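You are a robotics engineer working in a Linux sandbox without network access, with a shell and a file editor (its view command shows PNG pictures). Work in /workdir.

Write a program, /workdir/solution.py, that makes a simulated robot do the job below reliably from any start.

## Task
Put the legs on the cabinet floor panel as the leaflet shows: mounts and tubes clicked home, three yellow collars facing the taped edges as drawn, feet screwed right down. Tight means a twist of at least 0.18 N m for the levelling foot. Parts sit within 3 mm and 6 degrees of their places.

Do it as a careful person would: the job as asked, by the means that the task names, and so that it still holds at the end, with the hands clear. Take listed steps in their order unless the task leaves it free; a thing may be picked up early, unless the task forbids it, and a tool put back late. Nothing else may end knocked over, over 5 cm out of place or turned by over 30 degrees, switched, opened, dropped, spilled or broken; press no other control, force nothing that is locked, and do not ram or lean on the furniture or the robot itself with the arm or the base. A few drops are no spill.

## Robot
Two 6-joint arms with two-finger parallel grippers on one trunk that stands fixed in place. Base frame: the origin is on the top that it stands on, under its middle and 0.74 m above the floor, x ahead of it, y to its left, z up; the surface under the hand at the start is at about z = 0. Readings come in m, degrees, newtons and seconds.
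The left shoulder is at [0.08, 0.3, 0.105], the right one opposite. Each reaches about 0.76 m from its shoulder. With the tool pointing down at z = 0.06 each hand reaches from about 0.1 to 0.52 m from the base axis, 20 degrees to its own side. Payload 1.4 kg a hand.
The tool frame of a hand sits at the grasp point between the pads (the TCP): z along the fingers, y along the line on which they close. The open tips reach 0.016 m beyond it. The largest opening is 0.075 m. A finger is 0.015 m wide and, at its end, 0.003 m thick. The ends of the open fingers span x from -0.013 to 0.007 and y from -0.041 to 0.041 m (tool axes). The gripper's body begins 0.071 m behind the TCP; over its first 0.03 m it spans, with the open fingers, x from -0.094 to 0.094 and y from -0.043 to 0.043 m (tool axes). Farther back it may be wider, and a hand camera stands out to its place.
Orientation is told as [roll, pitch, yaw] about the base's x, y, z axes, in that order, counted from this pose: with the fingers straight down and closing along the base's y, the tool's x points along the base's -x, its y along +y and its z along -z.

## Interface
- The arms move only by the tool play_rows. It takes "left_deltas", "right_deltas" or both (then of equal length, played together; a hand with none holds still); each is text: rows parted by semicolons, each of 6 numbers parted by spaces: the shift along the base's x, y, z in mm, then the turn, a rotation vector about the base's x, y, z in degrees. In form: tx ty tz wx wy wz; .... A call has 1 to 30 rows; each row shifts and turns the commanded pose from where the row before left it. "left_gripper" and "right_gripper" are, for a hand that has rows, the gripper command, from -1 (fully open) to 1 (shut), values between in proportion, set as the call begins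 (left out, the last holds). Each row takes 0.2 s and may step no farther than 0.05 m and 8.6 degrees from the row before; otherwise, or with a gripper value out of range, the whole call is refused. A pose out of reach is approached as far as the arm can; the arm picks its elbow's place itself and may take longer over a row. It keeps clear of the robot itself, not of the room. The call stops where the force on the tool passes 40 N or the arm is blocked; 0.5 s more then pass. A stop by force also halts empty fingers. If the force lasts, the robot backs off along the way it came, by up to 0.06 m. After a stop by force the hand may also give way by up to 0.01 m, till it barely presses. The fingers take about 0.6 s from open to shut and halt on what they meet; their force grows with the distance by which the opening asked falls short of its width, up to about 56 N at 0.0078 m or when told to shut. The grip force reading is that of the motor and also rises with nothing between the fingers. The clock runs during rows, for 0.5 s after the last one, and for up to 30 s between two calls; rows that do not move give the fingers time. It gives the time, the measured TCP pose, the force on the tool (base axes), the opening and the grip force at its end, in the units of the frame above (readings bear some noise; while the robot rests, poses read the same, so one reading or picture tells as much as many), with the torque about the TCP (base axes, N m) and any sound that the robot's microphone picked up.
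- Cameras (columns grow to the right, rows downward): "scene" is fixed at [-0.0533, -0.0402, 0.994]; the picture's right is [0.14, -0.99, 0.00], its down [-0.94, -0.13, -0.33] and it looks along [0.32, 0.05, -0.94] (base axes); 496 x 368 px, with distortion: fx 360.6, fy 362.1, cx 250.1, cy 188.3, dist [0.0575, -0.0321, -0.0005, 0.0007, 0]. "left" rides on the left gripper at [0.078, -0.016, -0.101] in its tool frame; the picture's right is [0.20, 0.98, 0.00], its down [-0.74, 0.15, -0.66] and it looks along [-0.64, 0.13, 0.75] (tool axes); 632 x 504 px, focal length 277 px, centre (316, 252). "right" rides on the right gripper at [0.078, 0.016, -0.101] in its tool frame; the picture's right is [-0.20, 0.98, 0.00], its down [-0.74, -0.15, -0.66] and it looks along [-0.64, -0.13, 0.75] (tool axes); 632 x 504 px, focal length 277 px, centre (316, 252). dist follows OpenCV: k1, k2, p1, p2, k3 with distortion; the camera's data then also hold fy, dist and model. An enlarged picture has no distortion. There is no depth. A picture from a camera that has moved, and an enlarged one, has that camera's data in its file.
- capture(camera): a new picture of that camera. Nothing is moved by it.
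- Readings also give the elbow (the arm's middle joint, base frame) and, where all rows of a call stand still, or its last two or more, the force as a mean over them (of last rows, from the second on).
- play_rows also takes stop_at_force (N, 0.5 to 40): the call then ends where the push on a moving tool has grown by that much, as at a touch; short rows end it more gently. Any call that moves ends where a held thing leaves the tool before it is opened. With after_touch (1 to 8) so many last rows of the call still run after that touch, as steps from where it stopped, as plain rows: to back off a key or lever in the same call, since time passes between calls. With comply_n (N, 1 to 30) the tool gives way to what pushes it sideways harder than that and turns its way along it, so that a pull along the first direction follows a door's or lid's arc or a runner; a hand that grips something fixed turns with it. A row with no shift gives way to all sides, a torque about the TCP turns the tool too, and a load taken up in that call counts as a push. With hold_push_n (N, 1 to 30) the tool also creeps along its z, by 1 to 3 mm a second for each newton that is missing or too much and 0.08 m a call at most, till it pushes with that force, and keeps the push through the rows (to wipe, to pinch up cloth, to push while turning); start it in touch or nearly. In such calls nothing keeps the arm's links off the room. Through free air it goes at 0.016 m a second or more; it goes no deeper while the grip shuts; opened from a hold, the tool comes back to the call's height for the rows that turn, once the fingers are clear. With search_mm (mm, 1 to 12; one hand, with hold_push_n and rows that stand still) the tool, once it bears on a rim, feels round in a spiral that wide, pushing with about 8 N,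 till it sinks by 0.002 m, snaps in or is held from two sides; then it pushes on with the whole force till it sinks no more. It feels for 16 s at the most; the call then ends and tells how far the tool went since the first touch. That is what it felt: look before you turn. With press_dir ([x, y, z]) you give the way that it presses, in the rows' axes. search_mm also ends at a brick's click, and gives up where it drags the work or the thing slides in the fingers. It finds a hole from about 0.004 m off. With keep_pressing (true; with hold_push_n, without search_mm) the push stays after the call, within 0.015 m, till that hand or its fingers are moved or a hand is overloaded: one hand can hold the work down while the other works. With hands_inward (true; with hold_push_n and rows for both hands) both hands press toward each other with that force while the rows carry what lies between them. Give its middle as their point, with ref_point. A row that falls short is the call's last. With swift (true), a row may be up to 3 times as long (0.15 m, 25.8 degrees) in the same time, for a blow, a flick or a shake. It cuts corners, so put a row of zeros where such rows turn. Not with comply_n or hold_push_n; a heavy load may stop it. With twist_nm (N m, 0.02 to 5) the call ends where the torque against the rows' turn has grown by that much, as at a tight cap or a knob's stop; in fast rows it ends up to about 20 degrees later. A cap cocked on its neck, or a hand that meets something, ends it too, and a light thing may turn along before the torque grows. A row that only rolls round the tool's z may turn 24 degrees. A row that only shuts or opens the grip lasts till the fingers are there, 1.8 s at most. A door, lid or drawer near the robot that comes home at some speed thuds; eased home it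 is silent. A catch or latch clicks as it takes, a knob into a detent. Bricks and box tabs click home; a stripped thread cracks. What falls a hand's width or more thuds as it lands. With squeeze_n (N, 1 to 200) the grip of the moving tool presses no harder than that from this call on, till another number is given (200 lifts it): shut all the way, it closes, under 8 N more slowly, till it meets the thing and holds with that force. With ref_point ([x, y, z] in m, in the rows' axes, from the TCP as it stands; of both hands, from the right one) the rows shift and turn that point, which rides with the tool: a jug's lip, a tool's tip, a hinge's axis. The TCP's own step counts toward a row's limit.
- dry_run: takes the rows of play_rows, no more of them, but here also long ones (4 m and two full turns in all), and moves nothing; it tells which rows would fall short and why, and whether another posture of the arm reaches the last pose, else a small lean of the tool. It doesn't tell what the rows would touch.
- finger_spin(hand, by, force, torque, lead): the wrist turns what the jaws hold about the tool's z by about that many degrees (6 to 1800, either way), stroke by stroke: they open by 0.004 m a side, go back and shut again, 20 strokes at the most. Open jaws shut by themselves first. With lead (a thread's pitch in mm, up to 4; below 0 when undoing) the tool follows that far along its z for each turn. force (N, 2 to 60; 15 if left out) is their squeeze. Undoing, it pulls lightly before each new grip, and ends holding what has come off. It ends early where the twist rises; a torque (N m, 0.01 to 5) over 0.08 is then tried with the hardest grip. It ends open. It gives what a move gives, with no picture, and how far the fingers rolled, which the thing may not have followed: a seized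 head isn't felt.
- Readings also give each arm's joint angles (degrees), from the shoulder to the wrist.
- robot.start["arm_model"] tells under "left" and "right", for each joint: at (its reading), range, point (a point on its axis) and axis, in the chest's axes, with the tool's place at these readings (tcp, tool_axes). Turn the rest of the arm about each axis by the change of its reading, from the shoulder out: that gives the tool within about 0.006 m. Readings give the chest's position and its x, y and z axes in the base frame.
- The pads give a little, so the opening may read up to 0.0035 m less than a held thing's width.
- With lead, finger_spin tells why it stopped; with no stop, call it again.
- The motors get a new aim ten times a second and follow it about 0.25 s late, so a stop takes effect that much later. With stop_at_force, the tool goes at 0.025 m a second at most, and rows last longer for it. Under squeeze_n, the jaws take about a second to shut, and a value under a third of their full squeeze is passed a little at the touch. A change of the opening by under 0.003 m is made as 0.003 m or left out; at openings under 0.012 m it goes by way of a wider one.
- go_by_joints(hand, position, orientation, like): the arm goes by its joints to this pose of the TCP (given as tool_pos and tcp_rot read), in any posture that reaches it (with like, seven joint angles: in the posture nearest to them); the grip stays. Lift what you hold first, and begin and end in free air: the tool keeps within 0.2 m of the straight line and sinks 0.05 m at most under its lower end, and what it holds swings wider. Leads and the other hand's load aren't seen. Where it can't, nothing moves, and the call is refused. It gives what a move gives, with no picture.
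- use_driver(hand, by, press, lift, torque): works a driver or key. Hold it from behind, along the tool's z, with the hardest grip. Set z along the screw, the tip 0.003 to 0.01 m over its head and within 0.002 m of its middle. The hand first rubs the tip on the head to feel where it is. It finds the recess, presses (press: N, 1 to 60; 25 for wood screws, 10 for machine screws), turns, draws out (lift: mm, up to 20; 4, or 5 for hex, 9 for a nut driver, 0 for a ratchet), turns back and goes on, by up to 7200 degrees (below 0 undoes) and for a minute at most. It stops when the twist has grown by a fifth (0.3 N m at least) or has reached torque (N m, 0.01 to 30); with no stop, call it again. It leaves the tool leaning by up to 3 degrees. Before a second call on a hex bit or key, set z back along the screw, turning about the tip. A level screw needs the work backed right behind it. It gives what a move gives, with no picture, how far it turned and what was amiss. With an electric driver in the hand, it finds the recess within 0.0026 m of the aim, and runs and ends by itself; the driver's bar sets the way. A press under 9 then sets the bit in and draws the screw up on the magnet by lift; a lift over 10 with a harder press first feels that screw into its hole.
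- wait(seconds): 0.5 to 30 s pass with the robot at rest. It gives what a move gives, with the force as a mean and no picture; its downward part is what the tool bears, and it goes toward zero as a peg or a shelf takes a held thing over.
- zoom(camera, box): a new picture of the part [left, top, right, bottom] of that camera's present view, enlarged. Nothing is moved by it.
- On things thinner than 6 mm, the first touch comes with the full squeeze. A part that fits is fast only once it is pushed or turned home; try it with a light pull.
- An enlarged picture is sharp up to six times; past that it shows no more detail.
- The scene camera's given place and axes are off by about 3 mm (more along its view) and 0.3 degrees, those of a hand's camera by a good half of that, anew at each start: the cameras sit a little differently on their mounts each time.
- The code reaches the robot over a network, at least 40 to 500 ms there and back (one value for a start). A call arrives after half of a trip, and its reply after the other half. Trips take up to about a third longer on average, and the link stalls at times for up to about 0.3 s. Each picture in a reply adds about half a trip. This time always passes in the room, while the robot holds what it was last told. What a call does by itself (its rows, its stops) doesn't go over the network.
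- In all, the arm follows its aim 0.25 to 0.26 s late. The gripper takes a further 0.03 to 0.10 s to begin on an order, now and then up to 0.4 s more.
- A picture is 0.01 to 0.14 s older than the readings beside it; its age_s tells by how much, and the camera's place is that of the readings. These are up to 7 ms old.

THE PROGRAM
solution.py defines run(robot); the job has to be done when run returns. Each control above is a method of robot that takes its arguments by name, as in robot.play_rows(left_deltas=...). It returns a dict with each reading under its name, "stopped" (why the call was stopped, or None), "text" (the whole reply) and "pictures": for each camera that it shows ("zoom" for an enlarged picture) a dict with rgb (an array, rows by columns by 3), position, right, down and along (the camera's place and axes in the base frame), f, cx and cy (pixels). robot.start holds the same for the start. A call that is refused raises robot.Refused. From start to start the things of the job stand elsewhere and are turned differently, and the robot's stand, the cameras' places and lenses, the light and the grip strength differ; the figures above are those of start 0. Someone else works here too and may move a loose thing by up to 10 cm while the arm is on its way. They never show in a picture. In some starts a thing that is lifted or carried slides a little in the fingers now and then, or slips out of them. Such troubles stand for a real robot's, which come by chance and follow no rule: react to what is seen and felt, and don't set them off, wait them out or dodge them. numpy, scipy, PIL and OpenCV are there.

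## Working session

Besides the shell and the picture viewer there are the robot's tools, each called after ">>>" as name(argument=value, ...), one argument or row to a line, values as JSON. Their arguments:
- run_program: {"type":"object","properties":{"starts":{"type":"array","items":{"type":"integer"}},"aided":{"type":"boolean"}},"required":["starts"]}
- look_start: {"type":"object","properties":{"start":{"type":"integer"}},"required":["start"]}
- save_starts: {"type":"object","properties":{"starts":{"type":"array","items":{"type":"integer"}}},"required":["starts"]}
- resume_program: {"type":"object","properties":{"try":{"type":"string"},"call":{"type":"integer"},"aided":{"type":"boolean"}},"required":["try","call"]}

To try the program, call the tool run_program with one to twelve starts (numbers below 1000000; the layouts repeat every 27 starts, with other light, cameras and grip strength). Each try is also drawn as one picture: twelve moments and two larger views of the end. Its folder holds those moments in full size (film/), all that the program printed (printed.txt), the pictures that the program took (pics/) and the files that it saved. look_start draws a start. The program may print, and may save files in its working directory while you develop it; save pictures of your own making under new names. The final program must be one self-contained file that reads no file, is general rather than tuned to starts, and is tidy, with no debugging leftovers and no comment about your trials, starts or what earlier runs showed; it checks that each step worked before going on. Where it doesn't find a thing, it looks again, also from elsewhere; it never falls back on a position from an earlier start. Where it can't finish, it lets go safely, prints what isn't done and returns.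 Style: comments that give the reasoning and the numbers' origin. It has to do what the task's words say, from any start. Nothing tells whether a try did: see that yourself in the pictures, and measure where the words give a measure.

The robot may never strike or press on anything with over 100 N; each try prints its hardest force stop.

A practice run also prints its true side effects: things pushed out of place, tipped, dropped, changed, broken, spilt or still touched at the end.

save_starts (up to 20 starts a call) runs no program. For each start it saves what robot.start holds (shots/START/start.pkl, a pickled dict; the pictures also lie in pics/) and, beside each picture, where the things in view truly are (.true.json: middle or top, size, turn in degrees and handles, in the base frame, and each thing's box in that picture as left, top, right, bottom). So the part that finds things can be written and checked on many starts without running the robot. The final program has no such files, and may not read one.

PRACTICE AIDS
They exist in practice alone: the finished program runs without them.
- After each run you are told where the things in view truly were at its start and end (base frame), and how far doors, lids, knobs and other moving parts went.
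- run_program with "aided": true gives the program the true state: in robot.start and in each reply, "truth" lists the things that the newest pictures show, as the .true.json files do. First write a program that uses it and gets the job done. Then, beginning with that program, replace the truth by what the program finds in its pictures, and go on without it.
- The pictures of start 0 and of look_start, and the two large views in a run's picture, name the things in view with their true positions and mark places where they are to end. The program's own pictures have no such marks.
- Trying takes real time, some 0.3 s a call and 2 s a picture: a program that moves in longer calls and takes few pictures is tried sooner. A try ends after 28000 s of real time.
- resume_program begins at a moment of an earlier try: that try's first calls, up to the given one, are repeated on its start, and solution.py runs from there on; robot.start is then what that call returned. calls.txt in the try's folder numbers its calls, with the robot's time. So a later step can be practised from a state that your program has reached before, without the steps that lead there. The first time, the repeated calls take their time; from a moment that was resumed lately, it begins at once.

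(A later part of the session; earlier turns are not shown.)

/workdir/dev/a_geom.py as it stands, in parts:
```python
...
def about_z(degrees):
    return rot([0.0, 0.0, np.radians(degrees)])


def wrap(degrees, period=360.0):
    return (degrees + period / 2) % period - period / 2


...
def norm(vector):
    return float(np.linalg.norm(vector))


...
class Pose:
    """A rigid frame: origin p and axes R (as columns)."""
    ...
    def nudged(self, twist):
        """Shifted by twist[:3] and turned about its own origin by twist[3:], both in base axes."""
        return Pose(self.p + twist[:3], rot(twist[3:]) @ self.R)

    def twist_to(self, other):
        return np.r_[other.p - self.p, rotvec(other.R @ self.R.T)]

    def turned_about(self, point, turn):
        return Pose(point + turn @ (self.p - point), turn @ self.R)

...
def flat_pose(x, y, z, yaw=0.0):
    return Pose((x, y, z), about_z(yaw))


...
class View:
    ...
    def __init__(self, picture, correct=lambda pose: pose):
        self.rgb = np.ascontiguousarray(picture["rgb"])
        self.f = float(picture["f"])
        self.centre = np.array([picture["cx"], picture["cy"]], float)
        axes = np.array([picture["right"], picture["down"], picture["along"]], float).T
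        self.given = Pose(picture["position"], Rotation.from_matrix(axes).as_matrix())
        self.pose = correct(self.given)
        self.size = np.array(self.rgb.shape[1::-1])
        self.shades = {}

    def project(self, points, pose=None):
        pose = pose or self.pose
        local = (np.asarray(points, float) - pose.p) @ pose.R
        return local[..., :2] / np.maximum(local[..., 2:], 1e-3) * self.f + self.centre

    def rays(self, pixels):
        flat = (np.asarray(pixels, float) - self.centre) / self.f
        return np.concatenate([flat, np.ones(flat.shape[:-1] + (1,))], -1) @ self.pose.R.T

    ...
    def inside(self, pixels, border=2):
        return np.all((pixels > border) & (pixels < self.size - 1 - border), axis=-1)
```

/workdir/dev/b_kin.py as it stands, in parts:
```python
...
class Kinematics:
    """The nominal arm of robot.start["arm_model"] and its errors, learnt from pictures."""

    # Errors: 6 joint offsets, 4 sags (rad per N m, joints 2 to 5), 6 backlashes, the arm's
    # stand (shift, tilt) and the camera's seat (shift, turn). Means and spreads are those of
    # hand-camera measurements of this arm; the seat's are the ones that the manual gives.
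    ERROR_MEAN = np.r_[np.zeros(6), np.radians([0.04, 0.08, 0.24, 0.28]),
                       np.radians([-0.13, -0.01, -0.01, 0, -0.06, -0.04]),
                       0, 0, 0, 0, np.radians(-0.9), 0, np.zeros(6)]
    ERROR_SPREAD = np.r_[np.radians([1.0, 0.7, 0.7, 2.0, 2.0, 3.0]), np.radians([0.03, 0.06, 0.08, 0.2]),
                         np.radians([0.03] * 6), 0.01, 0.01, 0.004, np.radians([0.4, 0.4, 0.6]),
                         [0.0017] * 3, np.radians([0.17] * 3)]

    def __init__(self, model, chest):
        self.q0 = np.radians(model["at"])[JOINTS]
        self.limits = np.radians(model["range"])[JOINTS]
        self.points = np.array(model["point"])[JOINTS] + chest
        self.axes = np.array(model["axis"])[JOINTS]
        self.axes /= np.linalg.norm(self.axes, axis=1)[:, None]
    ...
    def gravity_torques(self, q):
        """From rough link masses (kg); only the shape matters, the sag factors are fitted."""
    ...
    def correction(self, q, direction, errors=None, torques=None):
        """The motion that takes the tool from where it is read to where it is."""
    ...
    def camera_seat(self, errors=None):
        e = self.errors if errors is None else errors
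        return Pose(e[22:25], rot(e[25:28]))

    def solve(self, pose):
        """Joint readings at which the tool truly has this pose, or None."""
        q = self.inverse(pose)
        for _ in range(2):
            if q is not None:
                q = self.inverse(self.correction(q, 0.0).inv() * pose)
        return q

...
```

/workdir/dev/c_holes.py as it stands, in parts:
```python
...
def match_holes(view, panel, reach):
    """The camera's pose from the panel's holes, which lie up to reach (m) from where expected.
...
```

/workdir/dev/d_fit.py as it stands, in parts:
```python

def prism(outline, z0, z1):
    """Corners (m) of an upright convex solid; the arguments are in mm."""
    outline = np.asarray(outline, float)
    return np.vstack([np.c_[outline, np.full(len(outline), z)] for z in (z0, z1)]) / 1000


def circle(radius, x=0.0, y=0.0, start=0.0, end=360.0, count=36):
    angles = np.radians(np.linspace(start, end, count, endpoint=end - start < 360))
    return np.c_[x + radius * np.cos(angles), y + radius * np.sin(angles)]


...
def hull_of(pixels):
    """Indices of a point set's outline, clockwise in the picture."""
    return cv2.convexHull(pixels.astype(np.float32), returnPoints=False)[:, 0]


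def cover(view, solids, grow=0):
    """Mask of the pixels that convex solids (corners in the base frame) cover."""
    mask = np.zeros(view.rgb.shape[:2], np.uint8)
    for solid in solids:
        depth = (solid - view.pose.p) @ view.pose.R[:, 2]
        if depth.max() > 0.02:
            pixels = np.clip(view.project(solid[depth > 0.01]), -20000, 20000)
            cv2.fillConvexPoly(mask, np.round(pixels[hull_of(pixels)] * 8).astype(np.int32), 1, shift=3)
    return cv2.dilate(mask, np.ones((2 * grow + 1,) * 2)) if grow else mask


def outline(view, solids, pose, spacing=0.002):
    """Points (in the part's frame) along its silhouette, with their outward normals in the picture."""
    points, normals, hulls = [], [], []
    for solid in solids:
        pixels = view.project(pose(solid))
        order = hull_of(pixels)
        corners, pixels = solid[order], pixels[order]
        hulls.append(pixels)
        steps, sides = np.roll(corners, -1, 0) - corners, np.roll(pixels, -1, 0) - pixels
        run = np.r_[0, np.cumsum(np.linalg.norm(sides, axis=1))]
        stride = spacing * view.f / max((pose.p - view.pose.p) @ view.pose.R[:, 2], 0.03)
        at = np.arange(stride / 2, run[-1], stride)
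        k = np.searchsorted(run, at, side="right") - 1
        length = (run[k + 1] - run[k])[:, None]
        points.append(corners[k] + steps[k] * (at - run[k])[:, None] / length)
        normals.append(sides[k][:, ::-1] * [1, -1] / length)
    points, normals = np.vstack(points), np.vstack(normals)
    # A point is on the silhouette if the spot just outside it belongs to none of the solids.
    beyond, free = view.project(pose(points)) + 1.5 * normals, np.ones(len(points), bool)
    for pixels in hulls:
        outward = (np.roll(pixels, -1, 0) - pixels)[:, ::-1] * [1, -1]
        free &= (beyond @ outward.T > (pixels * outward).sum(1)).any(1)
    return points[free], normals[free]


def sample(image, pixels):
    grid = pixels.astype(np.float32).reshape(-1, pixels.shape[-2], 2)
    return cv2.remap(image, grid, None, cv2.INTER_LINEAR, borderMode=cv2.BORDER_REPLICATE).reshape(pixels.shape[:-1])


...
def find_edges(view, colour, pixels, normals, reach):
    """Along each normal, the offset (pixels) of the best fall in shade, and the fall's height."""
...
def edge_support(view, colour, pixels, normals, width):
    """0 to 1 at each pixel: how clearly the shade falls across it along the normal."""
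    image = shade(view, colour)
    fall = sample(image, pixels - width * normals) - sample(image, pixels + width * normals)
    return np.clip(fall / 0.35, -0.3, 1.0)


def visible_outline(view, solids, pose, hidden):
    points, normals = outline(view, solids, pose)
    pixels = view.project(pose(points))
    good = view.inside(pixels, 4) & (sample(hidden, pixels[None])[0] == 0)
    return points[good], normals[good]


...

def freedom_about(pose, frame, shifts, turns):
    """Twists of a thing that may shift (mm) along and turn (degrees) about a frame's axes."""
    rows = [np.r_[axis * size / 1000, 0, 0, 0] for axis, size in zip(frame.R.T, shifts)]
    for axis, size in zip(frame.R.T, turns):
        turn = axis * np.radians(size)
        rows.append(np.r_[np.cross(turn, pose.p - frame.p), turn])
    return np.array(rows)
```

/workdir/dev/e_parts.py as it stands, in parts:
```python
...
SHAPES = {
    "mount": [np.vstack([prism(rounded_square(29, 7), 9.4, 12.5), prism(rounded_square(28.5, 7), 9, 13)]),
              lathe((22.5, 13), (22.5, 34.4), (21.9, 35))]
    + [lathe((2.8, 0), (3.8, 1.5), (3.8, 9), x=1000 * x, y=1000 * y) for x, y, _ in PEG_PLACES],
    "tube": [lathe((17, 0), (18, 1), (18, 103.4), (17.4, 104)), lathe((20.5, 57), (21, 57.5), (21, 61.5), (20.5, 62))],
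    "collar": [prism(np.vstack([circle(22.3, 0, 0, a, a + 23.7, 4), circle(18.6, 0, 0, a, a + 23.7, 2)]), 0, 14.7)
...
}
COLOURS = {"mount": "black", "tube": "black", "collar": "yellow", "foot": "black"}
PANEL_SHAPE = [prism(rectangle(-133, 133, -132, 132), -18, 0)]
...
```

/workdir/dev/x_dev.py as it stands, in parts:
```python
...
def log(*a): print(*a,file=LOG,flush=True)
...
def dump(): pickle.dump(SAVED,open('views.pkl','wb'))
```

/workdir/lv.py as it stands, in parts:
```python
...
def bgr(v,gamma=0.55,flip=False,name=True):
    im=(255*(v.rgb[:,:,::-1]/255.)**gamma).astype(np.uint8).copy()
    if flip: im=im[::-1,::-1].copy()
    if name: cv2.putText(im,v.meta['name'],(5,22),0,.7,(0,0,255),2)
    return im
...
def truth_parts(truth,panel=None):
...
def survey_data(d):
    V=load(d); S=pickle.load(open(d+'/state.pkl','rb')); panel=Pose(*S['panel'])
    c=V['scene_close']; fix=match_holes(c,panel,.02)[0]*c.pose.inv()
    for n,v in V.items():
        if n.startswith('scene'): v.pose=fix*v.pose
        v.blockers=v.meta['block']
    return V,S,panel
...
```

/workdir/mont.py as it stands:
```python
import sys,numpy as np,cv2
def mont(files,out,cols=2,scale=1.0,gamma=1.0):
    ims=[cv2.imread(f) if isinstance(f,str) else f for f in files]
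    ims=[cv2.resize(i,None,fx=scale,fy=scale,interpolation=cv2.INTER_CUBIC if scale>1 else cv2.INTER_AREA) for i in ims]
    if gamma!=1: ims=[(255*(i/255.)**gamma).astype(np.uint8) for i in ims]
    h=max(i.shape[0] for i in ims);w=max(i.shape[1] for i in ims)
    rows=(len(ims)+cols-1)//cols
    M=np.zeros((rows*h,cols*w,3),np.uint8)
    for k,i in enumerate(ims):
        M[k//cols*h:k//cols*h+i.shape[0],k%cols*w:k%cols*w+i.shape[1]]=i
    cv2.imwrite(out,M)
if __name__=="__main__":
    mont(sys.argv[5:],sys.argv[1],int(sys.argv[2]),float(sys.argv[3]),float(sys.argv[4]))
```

```bash
cd /workdir && python3 - <<'EOF'
s=open('dev/d_fit.py').read()
a=s.index('def visible_outline'); b=s.index('def freedom_about')
new='''def visible_outlines(view, pieces, pose, hidden):
    """For each (colour, solids) of a thing, the outline that neither the mask nor a later piece hides."""
    found = []
    for colour, solids in pieces[::-1]:
        points, normals = outline(view, solids, pose)
        pixels = view.project(pose(points))
        good = view.inside(pixels, 4) & ((pose(points) - view.pose.p) @ view.pose.R[:, 2] > 0.04)
        if good.any():
            good &= sample(hidden, pixels[None])[0] == 0
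        if good.any():
            found.append((view, colour, points[good], normals[good]))
        if len(pieces) > 1:
            hidden = hidden | cover(view, [pose(solid) for solid in solids], 2)
    return found


def sweep_outline(outlines, pose, twists, width):
    """For each twist of the thing, the number of outline points within width (m) of an edge."""
    turns = Rotation.from_rotvec(twists[:, 3:]).as_matrix() @ pose.R
    score = np.zeros(len(twists))
    for view, colour, points, normals in outlines:
        every = len(points) // 60 + 1
        moved = points[::every] @ turns.transpose(0, 2, 1) + (pose.p + twists[:, :3])[:, None]
        score += every * edge_support(view, colour, view.project(moved), normals[::every],
                                      max(1.2, width * view.scale(pose.p))).sum(1)
    return score


def fit_outline(views, pieces, pose, freedom, others=(), sweep=(), slack=0.00012):
    """Refine a thing's pose so that its silhouette lies on the pictures' edges.

    freedom: rows of twists (about the thing's origin), each one standard deviation long.
    others: solids that hide the thing or merge with it.
    sweep: rows of freedom to be searched first, over three deviations either way.
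    slack: how well (m) the model and the cameras' poses can be expected to agree.
    Returns the pose, the share of the visible silhouette that lies on an edge, and its length (m)."""
    start, x = pose, np.zeros(len(freedom))
    masks = [view.hidden | cover(view, others, int(0.001 * view.scale(pose.p)) + 1) for view in views]

    def outlines_at(where):
        return [found for view, mask in zip(views, masks) for found in visible_outlines(view, pieces, where, mask)]

    if sweep:
        outlines, span, width = outlines_at(pose), 3.0, 0.0025
        for _ in range(3):
            trials = np.tile(x, (9 ** len(sweep), 1))
            trials[:, list(sweep)] += list(itertools.product(np.linspace(-span, span, 9), repeat=len(sweep)))
            score = sweep_outline(outlines, start, trials @ freedom, width) - 0.1 * (trials ** 2).sum(1)
            x, span, width = trials[score.argmax()], span / 3, width / 2
    for reach in (0.003, 0.0015, 0.001, 0.001):
        pose, rows, misses, strong = start.nudged(x @ freedom), [], [], []
        for view, colour, points, normals in outlines_at(pose):
            pixels, scale = view.project(pose(points)), view.scale(pose.p)
            offsets, heights = find_edges(view, colour, pixels, normals, max(2, round((reach + slack) * scale)))
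            noise = 0.2 + slack * scale    # pixels
            moves = [view.project(pose.nudged(0.01 * twist)(points)) - pixels for twist in freedom]
            rows.append((np.array(moves) * normals).sum(2).T / 0.01 / noise)
            misses.append(offsets / noise)
            strong.append(np.clip(heights / 0.3, 0, 1) * (heights > 0.08))
        if sum(map(len, rows)) < 12:
            return start, 0.0, 0.0
        rows, misses, strong = np.vstack(rows), np.concatenate(misses), np.concatenate(strong)
        step = np.zeros(len(x))
        for tolerance in (6.0, 4.0, 2.5, 2.0, 2.0):
            weights = 0.3 * strong / (1 + ((misses - rows @ step) / tolerance) ** 2) ** 2
            step = np.linalg.solve(rows.T * weights @ rows + np.eye(len(x)), rows.T * weights @ misses - x)
        x = x + step
    share = float(np.mean(strong * (np.abs(misses - rows @ step) < 2.5)))
    return start.nudged(x @ freedom), share, len(rows) * OUTLINE_STEP


'''
s=s[:a]+new+s[b:]
s=s.replace("def outline(view, solids, pose, spacing=0.002):","def outline(view, solids, pose):")
s=s.replace("stride = spacing * view.f / max((pose.p - view.pose.p) @ view.pose.R[:, 2], 0.03)","stride = OUTLINE_STEP * view.scale(pose(corners.mean(0)))")
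s=s.replace("\n\ndef prism(","\n\nOUTLINE_STEP = 0.002\n\n\ndef prism(",1)
s=s.replace('''    for solid in solids:
        pixels = view.project(pose(solid))
        order''','''    for solid in solids:
        pixels = np.clip(view.project(pose(solid)), -5000, 5000)
        order''')
open('dev/d_fit.py','w').write(s)
s=open('dev/a_geom.py').read()
s=s.replace('''        self.shades = {}
''','''        self.shades = {}
        self.hidden = np.zeros(self.rgb.shape[:2], np.uint8)    # 1 where the robot is in the way
''')
s=s.replace('''    def rays(self''','''    def scale(self, point):
        """Pixels a metre at a point."""
        return self.f / max((point - self.pose.p) @ self.pose.R[:, 2], 0.05)

    def rays(self''')
open('dev/a_geom.py','w').write(s)
s=open('lv.py').read()
s=s.replace("v.blockers=v.meta['block']","v.hidden=cover(v,v.meta['block'],3)")
open('lv.py','w').write(s)
EOF
cat > dev/g_survey.py <<'EOF'


# The table is mapped in cells of 4 mm, over all that the hands can reach.
CELL = 0.004
MAP_X, MAP_Y = np.arange(-0.1, 0.8, CELL), np.arange(-0.6, 0.7, CELL)
# Each kind's radius (mm) at these heights (m) when it stands on the table.
LEVELS = (0.008, 0.02, 0.032, 0.05, 0.07, 0.095)
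PROFILES = {"mount": (26, 22, 22, 0, 0, 0), "foot": (13, 13, 26, 0, 0, 0), "tube": (18,) * 6,
            "collar": (24, 0, 0, 0, 0, 0)}


class Part:
    def __init__(self, kind, pose):
        self.kind, self.pose = kind, pose

    def pieces(self):
        return [(COLOURS[self.kind], SHAPES[self.kind])]

    def solids(self):
        return [self.pose(solid) for solid in SHAPES[self.kind]]

    def middle(self):
        return self.pose([0, 0, HEIGHTS[self.kind] / 2])


def solids_of(parts):
    return [solid for part in parts for solid in part.solids()]


def colour_masks(view):
    """Where a picture shows the green mat, and black and yellow things.

    Ratios of colours hold in sun and shadow: in logarithms the mat's green exceeds its red and
    blue by 0.14 to 0.27 and that of grey things by under 0.08; yellow has 0.8 more red than blue."""
    red, green, blue = np.log(cv2.GaussianBlur(view.rgb.astype(np.float32), (0, 0), 1.2) + 6).transpose(2, 0, 1)
    yellow = red - blue > 0.75
    mat = (green - (red + blue) / 2 > 0.12) & ~yellow & (view.hidden == 0)
    level = np.median(green[mat]) if mat.any() else 4.4
    return {"mat": mat & (green > level - 1.6), "yellow": yellow,
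            "black": (green < level - 1.6) | (~mat & ~yellow & (green < level - 0.25))}


def on_level(view, image, z):
    """A picture laid on the map's cells at a height; 0 where they are out of view."""
    camera = np.array([[view.f, 0, view.centre[0]], [0, view.f, view.centre[1]], [0, 0, 1]]) @ view.pose.R.T
    mapping = camera @ np.c_[[0, CELL, 0], [CELL, 0, 0], [MAP_X[0], MAP_Y[0], z] - view.pose.p]
    laid = cv2.warpPerspective(image.astype(np.float32), mapping, (len(MAP_Y), len(MAP_X)),
                               flags=cv2.INTER_LINEAR | cv2.WARP_INVERSE_MAP)
    depth = mapping[2, 0] * np.arange(len(MAP_Y)) + mapping[2, 1] * np.arange(len(MAP_X))[:, None] + mapping[2, 2]
    return laid * (depth > 0.04)


def disc_mean(grid, inner, outer):
    """The mean of a map over a ring (radii in mm) round each cell."""
    radii = 1000 * CELL * np.hypot(*np.mgrid[-12:13, -12:13])
    ring = ((radii >= inner) & (radii <= outer)).astype(np.float32)
    return cv2.filter2D(grid, -1, ring / ring.sum())


def likely_places(views, kinds, others):
    """(score, x, y, kind), best first: places where all pictures show a kind's colour within its
    shape, and some show another just round it."""
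    votes = {colour: np.zeros((len(LEVELS), len(MAP_X), len(MAP_Y)), np.float32) for colour in ("black", "yellow")}
    seen = np.zeros_like(votes["black"])
    for view in views:
        masks, clear = colour_masks(view), (view.hidden | cover(view, others, 1)) == 0
        for level, z in enumerate(LEVELS):
            seen[level] += on_level(view, clear, z)
            for colour in votes:
                votes[colour][level] += on_level(view, masks[colour] & clear, z)
    places = []
    for kind in kinds:
        full = (votes[COLOURS[kind]] / (seen + 0.2)) ** 2
        within = np.mean([disc_mean(grid, 0, r - 3) for grid, r in zip(full, PROFILES[kind]) if r], axis=0)
        around = np.mean([disc_mean(grid, r + 4 if r else 0, max(r + 14, 30)) for grid, r in zip(full, PROFILES[kind])], axis=0)
        score = within - around
        peaks = (score == cv2.dilate(score, np.ones((7, 7)))) & (score > 0.15)
        places += [(score[i, j], MAP_X[i], MAP_Y[j], kind) for i, j in zip(*np.nonzero(peaks))]
    return sorted(places, reverse=True)


def clearest(views, part, others, count):
    """The views that show most pixels of a part."""
    def pixels(view):
        if not view.inside(view.project(part.middle())) or (part.middle() - view.pose.p) @ view.pose.R[:, 2] < 0.06:
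            return 0.0
        shown = cover(view, part.solids())
        clear = shown & ~(view.hidden | cover(view, others))
        return clear.sum() * (clear.sum() / (shown.sum() + 1)) ** 3

    worth = np.array([pixels(view) for view in views])
    return [views[i] for i in np.argsort(-worth)[:count] if worth[i] > 60]


def fit_standing(views, part, others, spread, turns=(0,), slack=0.0005):
    """Fit a part that stands within 3 spreads (mm) of its pose; returns the share and length seen."""
    fits = []
    for turn in turns:
        pose = part.pose.turned_about(part.pose.p, about_z(turn))
        freedom = freedom_about(pose, pose, (spread, spread, 0.5), (0.1, 0.1, 8))
        sweep = (0, 1, 5) if part.kind in ("mount", "collar") else (0, 1)
        fits.append(fit_outline(views, part.pieces(), pose, freedom, others, sweep, slack))
    part.pose, share, length = max(fits, key=lambda fit: fit[1])
    return share, length


def find_parts(views, wanted, others):
    """Parts that stand on the table, of the kinds in the list, apart from the known solids."""
    found, tried = [], []
    places = likely_places(views, set(wanted), others)
    for _, x, y, kind in places[:60]:
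        spot, missing = np.array([x, y, 0.0]), list(wanted)
        for part in found:
            missing.remove(part.kind)
        if kind not in missing or any(norm(spot - other) < 0.02 for other in tried) \
                or any(norm(spot - part.pose.p) < 0.038 for part in found):
            continue
        tried.append(spot)
        # Each kind of that colour is tried at the place, and the best outline decides.
        known, rivals = others + solids_of(found), []
        for rival in [name for name in PROFILES if COLOURS[name] == COLOURS[kind]]:
            part = Part(rival, flat_pose(x, y, 0))
            turns = {"mount": (0, 45), "collar": range(0, 360, 45)}.get(rival, (0,))
            share, length = fit_standing(clearest(views, part, known, 3), part, known, 3, turns)
            rivals.append((share * (length > 0.06), part))
        share, part = max(rivals, key=lambda rival: rival[0])
        log('   cand', spot*1000, kind, round(_,2), [(p.kind, round(s,2)) for s,p in rivals])
        if share > 0.55 and part.kind in missing:
            found.append(part)
    for part in found:
        known = others + solids_of(other for other in found if other is not part)
        fit_standing(clearest(views, part, known, 4), part, known, 1)
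    return found
EOF
sed -i 's/^COLOURS = /HEIGHTS = {"mount": 0.035, "tube": 0.104, "collar": 0.024, "foot": 0.041}\nCOLOURS = /' dev/e_parts.py
cat > t.py <<'EOF'
from lv import *
import lv,time
lv.log=print if len(sys.argv)>1 else lambda *a:None
for d in sorted(glob.glob('runs/017_start'+(sys.argv[1] if len(sys.argv)>1 else '*'))):
    V,S,panel=survey_data(d); _,parts=truth_parts(S['truth'],panel)
    views=[v for n,v in V.items() if n[:4] not in('fanl','fanr') or n[4] in '012']
    t=time.time(); F=find_parts(views,['mount']*4+['tube']*4+['foot']*4+['collar']*3,[panel(PANEL_SHAPE[0])][:0]); print(d,len(F),len(parts),time.time()-t)
    out=[]
    for f in F:
        k,P=min(parts,key=lambda kp:norm(kp[1].p-f.pose.p)); out.append(f"{f.kind[0]}{'' if k==f.kind else '!!'} {norm(P.p-f.pose.p)*1000:.1f}"+(f"/{wrap(P.yaw-f.pose.yaw,90 if k=='mount' else 360):.0f}" if k in('mount','collar') else ''))
    print('  ',', '.join(out))
EOF
python3 t.py 1; python3 t.py
```

```text
   cand [152. 448.   0.] mount 0.75 [('mount', 0.87), ('foot', 0.45), ('tube', 0.23)]
   cand [272. 352.   0.] mount 0.75 [('mount', 0.99), ('foot', 0.57), ('tube', 0.16)]
   cand [248. 464.   0.] mount 0.75 [('mount', 0.86), ('foot', 0.39), ('tube', 0.33)]
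   cand [388. -32.   0.] tube 0.74 [('mount', 0.23), ('foot', 0.27), ('tube', 0.83)]
   cand [160. 304.   0.] mount 0.7 [('mount', 0.94), ('foot', 0.57), ('tube', 0.25)]
   cand [ 388. -160.    0.] tube 0.68 [('mount', 0.23), ('foot', 0.25), ('tube', 0.94)]
   cand [452. -28.   0.] tube 0.68 [('mount', 0.23), ('foot', 0.26), ('tube', 0.94)]
   cand [404. 432.   0.] collar 0.67 [('collar', 0.84)]
   cand [480. 376.   0.] collar 0.65 [('collar', 0.94)]
   cand [592. -68.   0.] tube 0.64 [('mount', 0.3), ('foot', 0.27), ('tube', 0.7)]
   cand [296. -32.   0.] foot 0.63 [('mount', 0.26), ('foot', 0.84), ('tube', 0.3)]
   cand [148.  16.   0.] foot 0.62 [('mount', 0.32), ('foot', 0.91), ('tube', 0.18)]
   cand [212. -68.   0.] foot 0.6 [('mount', 0.38), ('foot', 0.97), ('tube', 0.32)]
   cand [396. 340.   0.] collar 0.59 [('collar', 0.77)]
   cand [ 124. -104.    0.] foot 0.57 [('mount', 0.24), ('foot', 0.91), ('tube', 0.3)]
runs/017_start1 15 15 7.06487250328064
   m 2.7/1, m 2.0/-1, m 2.3/0, t 1.6, m 2.4/0, t 2.2, t 1.2, c 1.1/-1, c 2.3/1, t 3.9, f 1.3, f 1.5, f 0.9, c 2.6/-0, f 1.6
runs/017_start1 15 15 6.01806640625
   m 2.7/1, m 2.0/-1, m 2.3/0, t 1.6, m 2.4/0, t 2.2, t 1.2, c 1.1/-1, c 2.3/1, t 3.9, f 1.3, f 1.5, f 0.9, c 2.6/-0, f 1.6
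runs/017_start12 15 15 6.313628196716309
   t 2.5, m 1.0/0, c 1.3/1, m 0.8/0, c 2.0/-1, m 1.3/-0, t 1.0, t 1.3, t 1.5, m 1.1/1, f 1.2, f 2.0, c 1.7/-1, f 1.0, f 2.2
runs/017_start19 14 15 7.289829254150391
   m 3.9/-0, t 1.4, m 3.5/-0, m 4.3/-1, t 2.0, t 2.5, t 4.0, c 3.4/1, f 1.2, c 2.6/-2, m 2.3/0, f 0.8, f 2.1, c 2.7/-0
runs/017_start2 15 15 5.823074102401733
   t 0.5, m 3.8/0, f 2.3, m 2.9/-1, t 1.7, c 2.4/-2, t 1.8, m 3.8/0, t 2.5, f 0.4, m 3.6/-0, c 4.3/1, f 1.0, c 3.7/-1, f 1.1
runs/017_start4 15 15 5.190460205078125
   m 2.5/0, t 2.8, t 0.5, m 2.1/1, t 0.8, m 3.4/-0, c 3.3/-0, t 2.5, f 1.2, c 0.7/-2, m 1.5/-0, c 2.9/-0, f 2.1, f 0.5, f 1.4
runs/017_start7 15 15 5.8607869148254395
   c 1.7/-2, m 8.4/0, t 1.3, f 0.9, t 2.0, t 0.7, m 6.5/-2, f 0.7, m 5.2/-0, m 1.2/-1, c 1.2/-0, f 1.0, t 1.0, f 1.2, c 2.0/-0
```

```bash
cd /workdir && python3 t.py 19 | cut -c1-150; python3 - <<'EOF'
import sys; sys.path.insert(0,'/workdir')
from lv import *
V,S,panel=survey_data('runs/017_start19'); _,parts=truth_parts(S['truth'],panel)
print([P.p*1000 for k,P in parts if k=='foot'])
EOF
cat runs/017_start7/log.txt | cut -c1-250
```

```text
   cand [236. 324.   0.] mount 0.75 [('mount', 0.96), ('foot', 0.6), ('tube', 0.34)]
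   cand [500. -84.   0.] tube 0.73 [('mount', 0.24), ('foot', 0.27), ('tube', 0.97)]
   cand [296. 244.   0.] mount 0.72 [('mount', 0.95), ('foot', 0.62), ('tube', 0.3)]
   cand [324. 356.   0.] mount 0.72 [('mount', 0.96), ('foot', 0.56), ('tube', 0.28)]
   cand [ 372. -132.    0.] tube 0.7 [('mount', 0.25), ('foot', 0.27), ('tube', 0.92)]
   cand [ 500. -172.    0.] tube 0.66 [('mount', 0.21), ('foot', 0.25), ('tube', 0.95)]
   cand [ 412. -212.    0.] tube 0.66 [('mount', 0.3), ('foot', 0.24), ('tube', 0.94)]
   cand [472. 276.   0.] collar 0.66 [('collar', 0.7)]
   cand [ 292. -148.    0.] foot 0.63 [('mount', 0.37), ('foot', 0.91), ('tube', 0.19)]
   cand [396. 340.   0.] collar 0.62 [('collar', 0.78)]
   cand [116. 164.   0.] mount 0.61 [('mount', 1.0), ('foot', 0.54), ('tube', 0.53)]
   cand [ 200. -136.    0.] foot 0.58 [('mount', 0.36), ('foot', 0.9), ('tube', 0.18)]
   cand [ 300. -252.    0.] foot 0.56 [('mount', 0.34), ('foot', 0.85), ('tube', 0.24)]
   cand [368. 252.   0.] collar 0.55 [('collar', 0.86)]
   cand [ 88. 224.   0.] foot 0.48 [('mount', 0.54), ('foot', 0.38), ('tube', 0.28)]
   cand [ 120. -156.    0.] foot 0.47 [('mount', 0.26), ('foot', 0.87), ('tube', 0.92)]
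   cand [-48.  32.   0.] foot 0.46 [('mount', 0.16), ('foot', 0.16), ('tube', 0.42)]
   cand [  48. -428.    0.] foot 0.44 [('mount', 0.32), ('foot', 0.3), ('tube', 0.0)]
   cand [ 352. -300.    0.] foot 0.43 [('mount', 0.35), ('foot', 0.33), ('tube', 0.22)]
   cand [  52. -396.    0.] foot 0.43 [('mount', 0.56), ('foot', 0.34), ('tube', 0.0)]
   cand [-100. -104.    0.] foot 0.42 [('mount', 0.25), ('foot', 0.36), ('tube', 0.45)]
   cand [ 60. 412.   0.] foot 0.42 [('mount', 0.35), ('foot', 0.37), ('tube', 0.0)]
   cand [ 60. 388.   0.] foot 0.41 [('mount', 0.29), ('foot', 0.41), ('tube', 0.0)]
   cand [ 224. -444.    0.] foot 0.4 [('mount', 0.24), ('foot', 0.31), ('tube', 0.21)]
runs/017_start19 14 15 7.162714004516602
   m 3.9/-0, t 1.4, m 3.5/-0, m 4.3/-1, t 2.0, t 2.5, t 4.0, c 3.4/1, f 1.2, c 2.6/-2, m 2.3/0, f 0.8, f 2.1, c 2.7/-0
[array([ 199.02, -144.78,    0.  ]), array([ 115.87, -162.05,    0.  ]), array([ 292.93, -155.6 ,    0.  ]), array([ 299.06, -255.65,    0.  ])]
panel [292.88 151.64  18.  ] 2.0 [0.292, 0.152, 0.009] 2.0
panel [292.25 151.31  18.  ] 2.0 [-0.77 -2.74  2.57  1.53  0.3   2.09]
cal left [0.46 0.41 0.45 0.39 0.28 0.97 0.47]
cal left [0.46 0.41 0.45 0.39 0.28 0.97 0.47] [-0.   0.1 -0.5  0.1  0.2  1.4  0.1 -0.1  0.1  0.   0.9 -0.1 -0.2 -0.1 -0.3  0.1 -0.1  0.2 -0.3  0.   0.6  0.   0.1 -0.4 -0.6  0.3  0.5  0.4]
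cal right [0.48 0.53 0.72 0.26]
cal right [1.81 0.64 0.57 0.43 0.51 0.88 0.6  0.73] [ 0.2  0.8  0.4  1.9 -0.4  1.6 -0.4  0.1 -0.1  0.1  0.6  0.2 -0.1  0.2  0.7  0.3  1.8 -0.8 -0.9 -0.8 -1.   0.1 -0.5  0.2  1.1 -0.3  0.6  0.8]
```

```bash
cd /workdir && cat > t.py <<'EOF'
from lv import *
import lv,time
lv.log=lambda *a:None
def calibrate(self, shots,sig,stand):
    torques = [self.gravity_torques(shot[0]) for shot in shots]
    SP=self.ERROR_SPREAD.copy(); SP[16:19]=stand
    def misfit(x):
        e = self.ERROR_MEAN + x * SP
        seat = self.camera_seat(e)
        return np.concatenate([weights @ seen.twist_to(self.correction(q, direction, e, torque) * given * seat)
                               for (q, direction, given, seen, weights), torque in zip(shots, torques)]+[(self.correction(self.q0,0,e)(self.home.p)-self.home.p)/sig,np.zeros(3)])
    x, trust = np.zeros(28), np.ones(6 * len(shots)+6)
    for _ in range(3):
        misses = misfit(x)
        rows = np.array([misfit(x + 0.01 * unit) - misses for unit in np.eye(len(x))]).T / 0.01
        for _ in range(4):
            step = np.linalg.solve(rows.T * trust @ rows + np.eye(len(x)), -rows.T * trust @ misses - x)
            sizes = np.sqrt(((misses + rows @ step).reshape(-1, 6) ** 2).mean(axis=1))
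            trust = np.repeat(1 / (1 + (sizes / 2) ** 2), 6)
        x = x + step
    self.errors = self.ERROR_MEAN + x * SP
    return sizes,x
res={}
for d in sorted(glob.glob('runs/017_start*')):
    V,S,panel=survey_data(d); _,parts=truth_parts(S['truth'],panel)
    sc=[v for n,v in V.items() if n.startswith('scene')]
    PP=[Part(k,P) for k,P in parts]
    ref=[]
    for p in PP:
        o=solids_of(q for q in PP if q is not p); sh,l=fit_standing(clearest(sc,p,o,3),p,o,2)
        if sh>.6 and l>.1: ref.append((p,o))
    for side in ('left','right'):
        kin=Kinematics(S['model'][side],np.array([0,0,.105])); shots=[]
        for n,v in V.items():
            if n.startswith('cal'+side[0]):
                m=match_holes(v,panel,.02)
                if m: shots.append((v.meta['q'],v.meta['d'],Pose(v.meta['gp'],v.meta['gR']),*m))
        for name,(sig,stand) in dict(old=(1,(.01,.01,.004)),new=(.005,(.02,.02,.004)),newz=(.005,(.02,.02,.012))).items():
            sz,x=calibrate(kin,shots,sig,stand); errs=[]
            for n,v in V.items():
                if n.startswith('fan'+side[0]):
                    v.pose=kin.correction(v.meta['q'],v.meta['d'])*Pose(v.meta['gp'],v.meta['gR'])*kin.camera_seat()
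                    for p,o in ref:
                        if norm(p.pose.p-v.pose.p)<.36 and clearest([v],p,o,1):
                            q=Part(p.kind,p.pose); sh,l=fit_standing([v],q,o,3,slack=.0002)
                            if sh>.7 and l>.12: errs.append(norm(q.pose.p-p.pose.p))
            print(d[9:],side,name,len(errs),np.array([np.mean(errs),np.max(errs)])*1000,round(x@x,1),sz.mean().round(2),x[16:22],flush=True); res.setdefault(name,[]).append(np.mean(errs))
print({k:np.mean(v) for k,v in res.items()})
EOF
python3 t.py
```

```text
start1 left old 8 [1.57 2.67] 7.9 0.33 [ 1.46  0.49 -0.83  0.45 -0.13 -0.05]
start1 left new 8 [1.43 2.39] 6.3 0.4 [ 0.75  0.24 -0.9   0.43 -0.2  -0.07]
start1 left newz 8 [1.42 2.43] 5.8 0.39 [ 0.77  0.24 -0.38  0.41 -0.23 -0.07]
start1 right old 6 [1.53 3.13] 11.5 0.49 [ 0.7  -0.13  0.03 -0.7  -1.52 -0.05]
start1 right new 6 [1.68 3.42] 11.3 0.53 [ 0.35 -0.08  0.06 -0.68 -1.54 -0.04]
start1 right newz 6 [1.68 3.43] 11.3 0.53 [ 0.35 -0.08  0.02 -0.68 -1.54 -0.04]
start12 left old 14 [1.63 3.7 ] 4.9 0.41 [ 0.74  0.3  -0.42  0.51  0.11  0.12]
start12 left new 14 [1.67 3.78] 4.4 0.44 [ 0.37  0.15 -0.42  0.5   0.1   0.12]
start12 left newz 13 [1.64 3.87] 4.4 0.43 [ 0.38  0.15 -0.17  0.49  0.1   0.12]
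start12 right old 8 [0.81 1.71] 6.5 0.47 [-0.26  0.5  -0.52 -0.28  0.57 -0.12]
start12 right new 8 [0.77 1.56] 6.2 0.52 [-0.14  0.24 -0.47 -0.29  0.58 -0.12]
start12 right newz 8 [0.79 1.68] 6.1 0.51 [-0.13  0.25 -0.18 -0.26  0.56 -0.12]
start19 left old 10 [2.13 3.88] 13.3 0.43 [ 1.98  0.06 -0.56  0.6   0.5   0.28]
start19 left new 10 [2.32 3.7 ] 10.2 0.5 [ 0.99  0.02 -0.58  0.54  0.47  0.28]
start19 left newz 10 [2.37 3.61] 9.8 0.5 [ 1.    0.01 -0.23  0.53  0.46  0.28]
start19 right old 14 [1.62 2.19] 22.4 0.48 [ 2.62  0.07 -0.96 -1.35 -1.04  0.37]
start19 right new 14 [1.51 2.15] 17.4 0.53 [ 1.32  0.05 -1.03 -1.29 -1.09  0.38]
start19 right newz 13 [1.38 2.07] 17.0 0.52 [ 1.33  0.07 -0.39 -1.24 -1.13  0.38]
start2 left old 12 [1.41 3.83] 5.4 0.43 [ 0.2  -0.92 -0.2   0.05 -0.43 -0.26]
start2 left new 13 [1.62 3.66] 4.9 0.53 [ 0.08 -0.46 -0.17  0.07 -0.4  -0.24]
start2 left newz 13 [1.63 3.67] 4.8 0.54 [ 0.09 -0.46 -0.07  0.06 -0.4  -0.24]
start2 right old 7 [0.97 1.52] 15.0 0.44 [ 1.29 -0.56 -1.07 -1.35 -0.76 -0.03]
start2 right new 7 [1.05 1.73] 14.0 0.56 [ 0.69 -0.26 -1.24 -1.26 -0.85  0.01]
start2 right newz 7 [1.31 1.87] 12.8 0.56 [ 0.71 -0.23 -0.49 -1.15 -0.91  0.01]
start4 left old 8 [1.56 2.19] 5.0 0.4 [ 0.18 -0.56 -0.33  0.62 -0.05 -0.34]
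start4 left new 8 [1.55 2.15] 4.8 0.46 [ 0.09 -0.27 -0.35  0.61 -0.06 -0.35]
start4 left newz 8 [1.66 2.24] 4.8 0.46 [ 0.1  -0.28 -0.15  0.6  -0.08 -0.35]
start4 right old 15 [1.97 3.14] 2.0 0.48 [-0.07 -0.05 -0.33 -0.32 -0.71 -0.07]
start4 right new 15 [2.09 3.18] 2.1 0.53 [-0.02 -0.03 -0.37 -0.31 -0.75 -0.05]
start4 right newz 15 [2.05 3.22] 2.0 0.53 [-0.01 -0.02 -0.15 -0.29 -0.77 -0.05]
start7 left old 2 [0.97 1.24] 4.8 0.43 [-0.08  0.17 -0.31  0.01  0.63  0.03]
start7 left new 3 [1.14 1.44] 4.8 0.45 [-0.04  0.09 -0.32  0.02  0.63  0.02]
start7 left newz 3 [1.14 1.45] 4.8 0.45 [-0.03  0.09 -0.13  0.02  0.62  0.02]
start7 right old 8 [0.81 1.28] 17.5 0.69 [ 1.82 -0.79 -0.86 -0.78 -1.03  0.09]
start7 right new 8 [0.78 1.27] 14.6 0.69 [ 0.93 -0.4  -0.88 -0.76 -1.08  0.11]
start7 right newz 8 [0.87 1.47] 13.7 0.69 [ 0.94 -0.38 -0.35 -0.7  -1.1   0.11]
{'old': np.float64(0.001415422928374717), 'new': np.float64(0.0014683924339337125), 'newz': np.float64(0.0014949946270393442)}
```

```bash
cd /workdir && sed -i 's/np.radians(\[0.03\] \* 6), 0.01, 0.01, 0.004,/np.radians([0.03] * 6), 0.02, 0.012, 0.005,/' dev/b_kin.py && python3 - <<'EOF'
s=open('dev/g_survey.py').read()
s=s.replace('''    """(score, x, y, kind), best first: places where all pictures show a kind's colour within its
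    shape, and some show another just round it."""''','''    """(score, x, y, kind), best first: places where all pictures show a kind's colour within its
    shape, and some show another just round it."""''')
a=s.index('def find_parts')
s=s[:a]+'''def find_parts(views, wanted, others):
    """Parts that stand on the table, of the kinds in the list, apart from the known solids."""
    found, tried = [], []
    places = likely_places(views, others)
    for _, x, y, kind in places[:80]:
        spot, missing = np.array([x, y, 0.0]), list(wanted)
        for part in found:
            missing.remove(part.kind)
        if kind not in missing or any(norm(spot - other) < 0.02 for other in tried) \\
                or any(norm(spot - part.pose.p) < 0.038 for part in found):
            continue
        tried.append(spot)
        # Every kind that is likely about here is tried; its outline and its fill decide.
        known, rivals = others + solids_of(found), []
        for score, x, y, rival in places:
            if np.hypot(x - spot[0], y - spot[1]) < 0.015:
                part = Part(rival, flat_pose(x, y, 0))
                turns = {"mount": (0, 45), "collar": range(0, 360, 45)}.get(rival, (0,))
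                share, length = fit_standing(clearest(views, part, known, 3), part, known, 3, turns)
                if share > 0.6 and length > 0.08:
                    rivals.append((share + score, part))
        best = max(rivals, key=lambda rival: rival[0], default=(0, None))[1]
        log('   cand', spot*1000, kind, round(_,2), [(p.kind, round(s,2)) for s,p in rivals])
        if best and best.kind in missing:
            found.append(best)
    for part in found:
        known = others + solids_of(other for other in found if other is not part)
        fit_standing(clearest(views, part, known, 4), part, known, 1)
    return found


def clutter_heights(views, known):
    """How high (m) things that aren't among the known solids may stand on each cell.

    A spot is empty if some picture shows the mat through it."""
    heights = np.full((len(MAP_X), len(MAP_Y)), np.inf, np.float32)
    for view in views:
        mat = cv2.erode(colour_masks(view)["mat"].astype(np.uint8), np.ones((3, 3)))
        for z in np.arange(0.0, 0.091, 0.015):
            heights[(on_level(view, mat, z) > 0.9) & (heights > z)] = z
    footprints = np.zeros(heights.shape, np.uint8)
    for solid in known:
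        cells = (solid[:, 1::-1] - [MAP_Y[0], MAP_X[0]]) / CELL
        cv2.fillConvexPoly(footprints, np.round(cells[hull_of(cells)]).astype(np.int32), 1)
    heights[cv2.dilate(footprints, np.ones((7, 7))) > 0] = 0
    # What was never seen through (leaflets, the room beyond the mat) is taken to be the taller
    # the wider it is: it rises about as steeply as the leaflet leans.
    inside = CELL * cv2.distanceTransform(np.isinf(heights).astype(np.uint8), cv2.DIST_L2, 5)
    heights = np.where(inside > 0, 0.09 + 2.0 * np.maximum(inside - 0.03, 0), heights).astype(np.float32)
    return cv2.dilate(cv2.morphologyEx(heights, cv2.MORPH_OPEN, np.ones((3, 3))), np.ones((5, 5)))
'''
s=s.replace("def likely_places(views, kinds, others):","def likely_places(views, others):").replace("    for kind in kinds:\n        full","    for kind in PROFILES:\n        full")
open('dev/g_survey.py','w').write(s)
EOF
cat > t.py <<'EOF'
from lv import *
import lv,time
lv.log=lambda *a:None
ims=[]
for d in sorted(glob.glob('runs/017_start*')):
    V,S,panel=survey_data(d); _,parts=truth_parts(S['truth'],panel)
    views=[v for n,v in V.items() if n[:4] not in('fanl','fanr') or n[4] in '012']
    t=time.time(); F=find_parts(views,['mount']*4+['tube']*4+['foot']*4+['collar']*3,[]); print(d,len(F),len(parts),time.time()-t)
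    H=clutter_heights(views,solids_of(F)+[panel(PANEL_SHAPE[0])]); print(time.time()-t)
    pickle.dump(dict(H=H,F=[(f.kind,f.pose.p,f.pose.R) for f in F]),open(d+'/map.pkl','wb'))
    im=cv2.applyColorMap(np.clip(H/.2*255,0,255).astype(np.uint8),cv2.COLORMAP_TURBO)
    for so in solids_of(F)+[panel(PANEL_SHAPE[0])]:
        c=(so[:,1::-1]-[MAP_Y[0],MAP_X[0]])/CELL; cv2.polylines(im,[np.round(c[hull_of(c)]).astype(np.int32)],True,(255,255,255))
    ims.append(im[::-1,::-1].copy())
mont(ims,'v/a.png',3,1.5)
EOF
python3 t.py
```

```text
runs/017_start1 15 15 5.537407159805298
5.8123321533203125
runs/017_start12 15 15 5.198633432388306
5.414316892623901
runs/017_start19 15 15 4.594385385513306
4.786404132843018
runs/017_start2 15 15 5.177420377731323
5.4065940380096436
runs/017_start4 15 15 5.197197198867798
5.432070016860962
runs/017_start7 14 15 6.164360284805298
6.420470952987671
```

View /workdir/v/a.png

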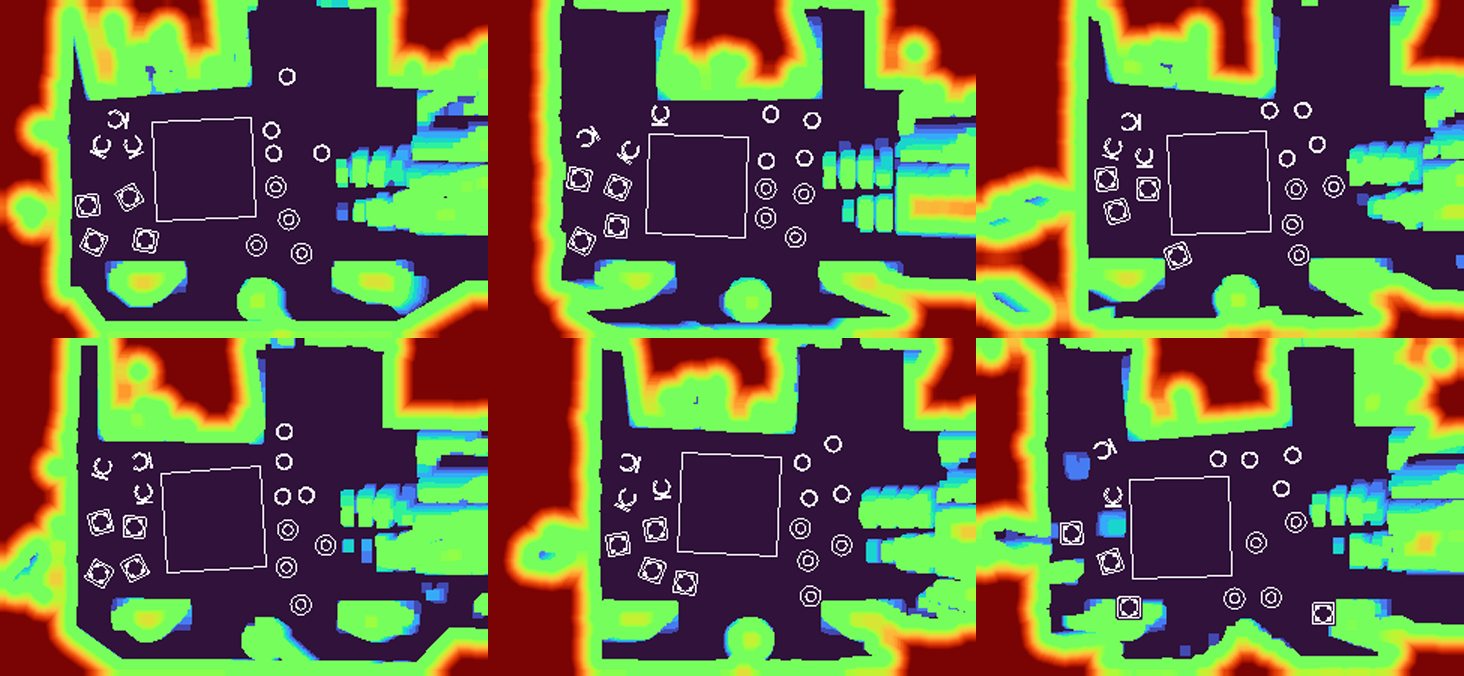

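```bash
cd /workdir && cat > t.py <<'EOF'
from lv import *
import lv,time
lv.log=print
d='runs/017_start7'
V,S,panel=survey_data(d); _,parts=truth_parts(S['truth'],panel)
print([(k,P.p*1000) for k,P in parts if k in('mount','collar')])
views=[v for n,v in V.items() if n[:4] not in('fanl','fanr') or n[4] in '012']
F=find_parts(views,['mount']*4+['tube']*4+['foot']*4+['collar']*3,[])
ims=[]
for n in('scene_l','scene_left','fanl1','fanl2','call1','call2'):
    v=V[n]; im=bgr(v); im[v.hidden>0]//=2
    for k,P in parts:
        if v.inside(v.project(P.p)):
            for u in v.project(P(outline(v,SHAPES[k],P)[0])): cv2.circle(im,(int(u[0]),int(u[1])),0,(0,0,255),-1)
    ims.append(im)
mont(ims,'v/a.png',3,.9)
EOF
python3 t.py | cut -c1-420 | head -32
```

```text
[('collar', array([380.95, 332.43,   0.  ])), ('collar', array([464.94, 425.78,   0.  ])), ('collar', array([496.64, 360.48,   0.  ])), ('mount', array([202.25, 339.31,   0.  ])), ('mount', array([177.25, 438.31,   0.  ])), ('mount', array([300.25, 334.31,   0.  ])), ('mount', array([277.25, 448.31,   0.  ]))]
   cand [508. 360.   0.] collar 0.76 [('collar', np.float32(1.45))]
   cand [176. 440.   0.] mount 0.73 []
   cand [476.  52.   0.] tube 0.72 [('tube', np.float32(1.7))]
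   cand [256. -52.   0.] mount 0.72 [('foot', np.float32(1.63))]
   cand [472. -32.   0.] tube 0.71 [('tube', np.float32(1.69))]
   cand [ 396. -116.    0.] tube 0.7 [('tube', np.float32(1.57))]
   cand [300. 336.   0.] mount 0.7 []
   cand [ 308. -152.    0.] foot 0.7 [('foot', np.float32(1.56))]
   cand [276. 452.   0.] mount 0.69 [('mount', np.float32(1.43))]
   cand [204. 340.   0.] mount 0.67 [('mount', np.float32(1.5))]
   cand [108. -92.   0.] mount 0.66 [('foot', np.float32(1.45))]
   cand [448. 428.   0.] collar 0.66 []
   cand [108.   8.   0.] foot 0.63 [('foot', np.float32(1.39))]
   cand [ 484. -144.    0.] tube 0.62 [('tube', np.float32(1.6))]
   cand [368. 340.   0.] collar 0.57 [('collar', np.float32(1.42))]
   cand [  68. -220.    0.] mount 0.46 [('mount', np.float32(1.1))]
   cand [ 84. 272.   0.] mount 0.46 [('foot', np.float32(1.2))]
   cand [-100. -152.    0.] mount 0.46 []
   cand [  76. -292.    0.] mount 0.44 []
   cand [ 80. 300.   0.] mount 0.43 [('mount', np.float32(1.12))]
   cand [176. 176.   0.] collar 0.31 []
   cand [180. 124.   0.] collar 0.31 []
```

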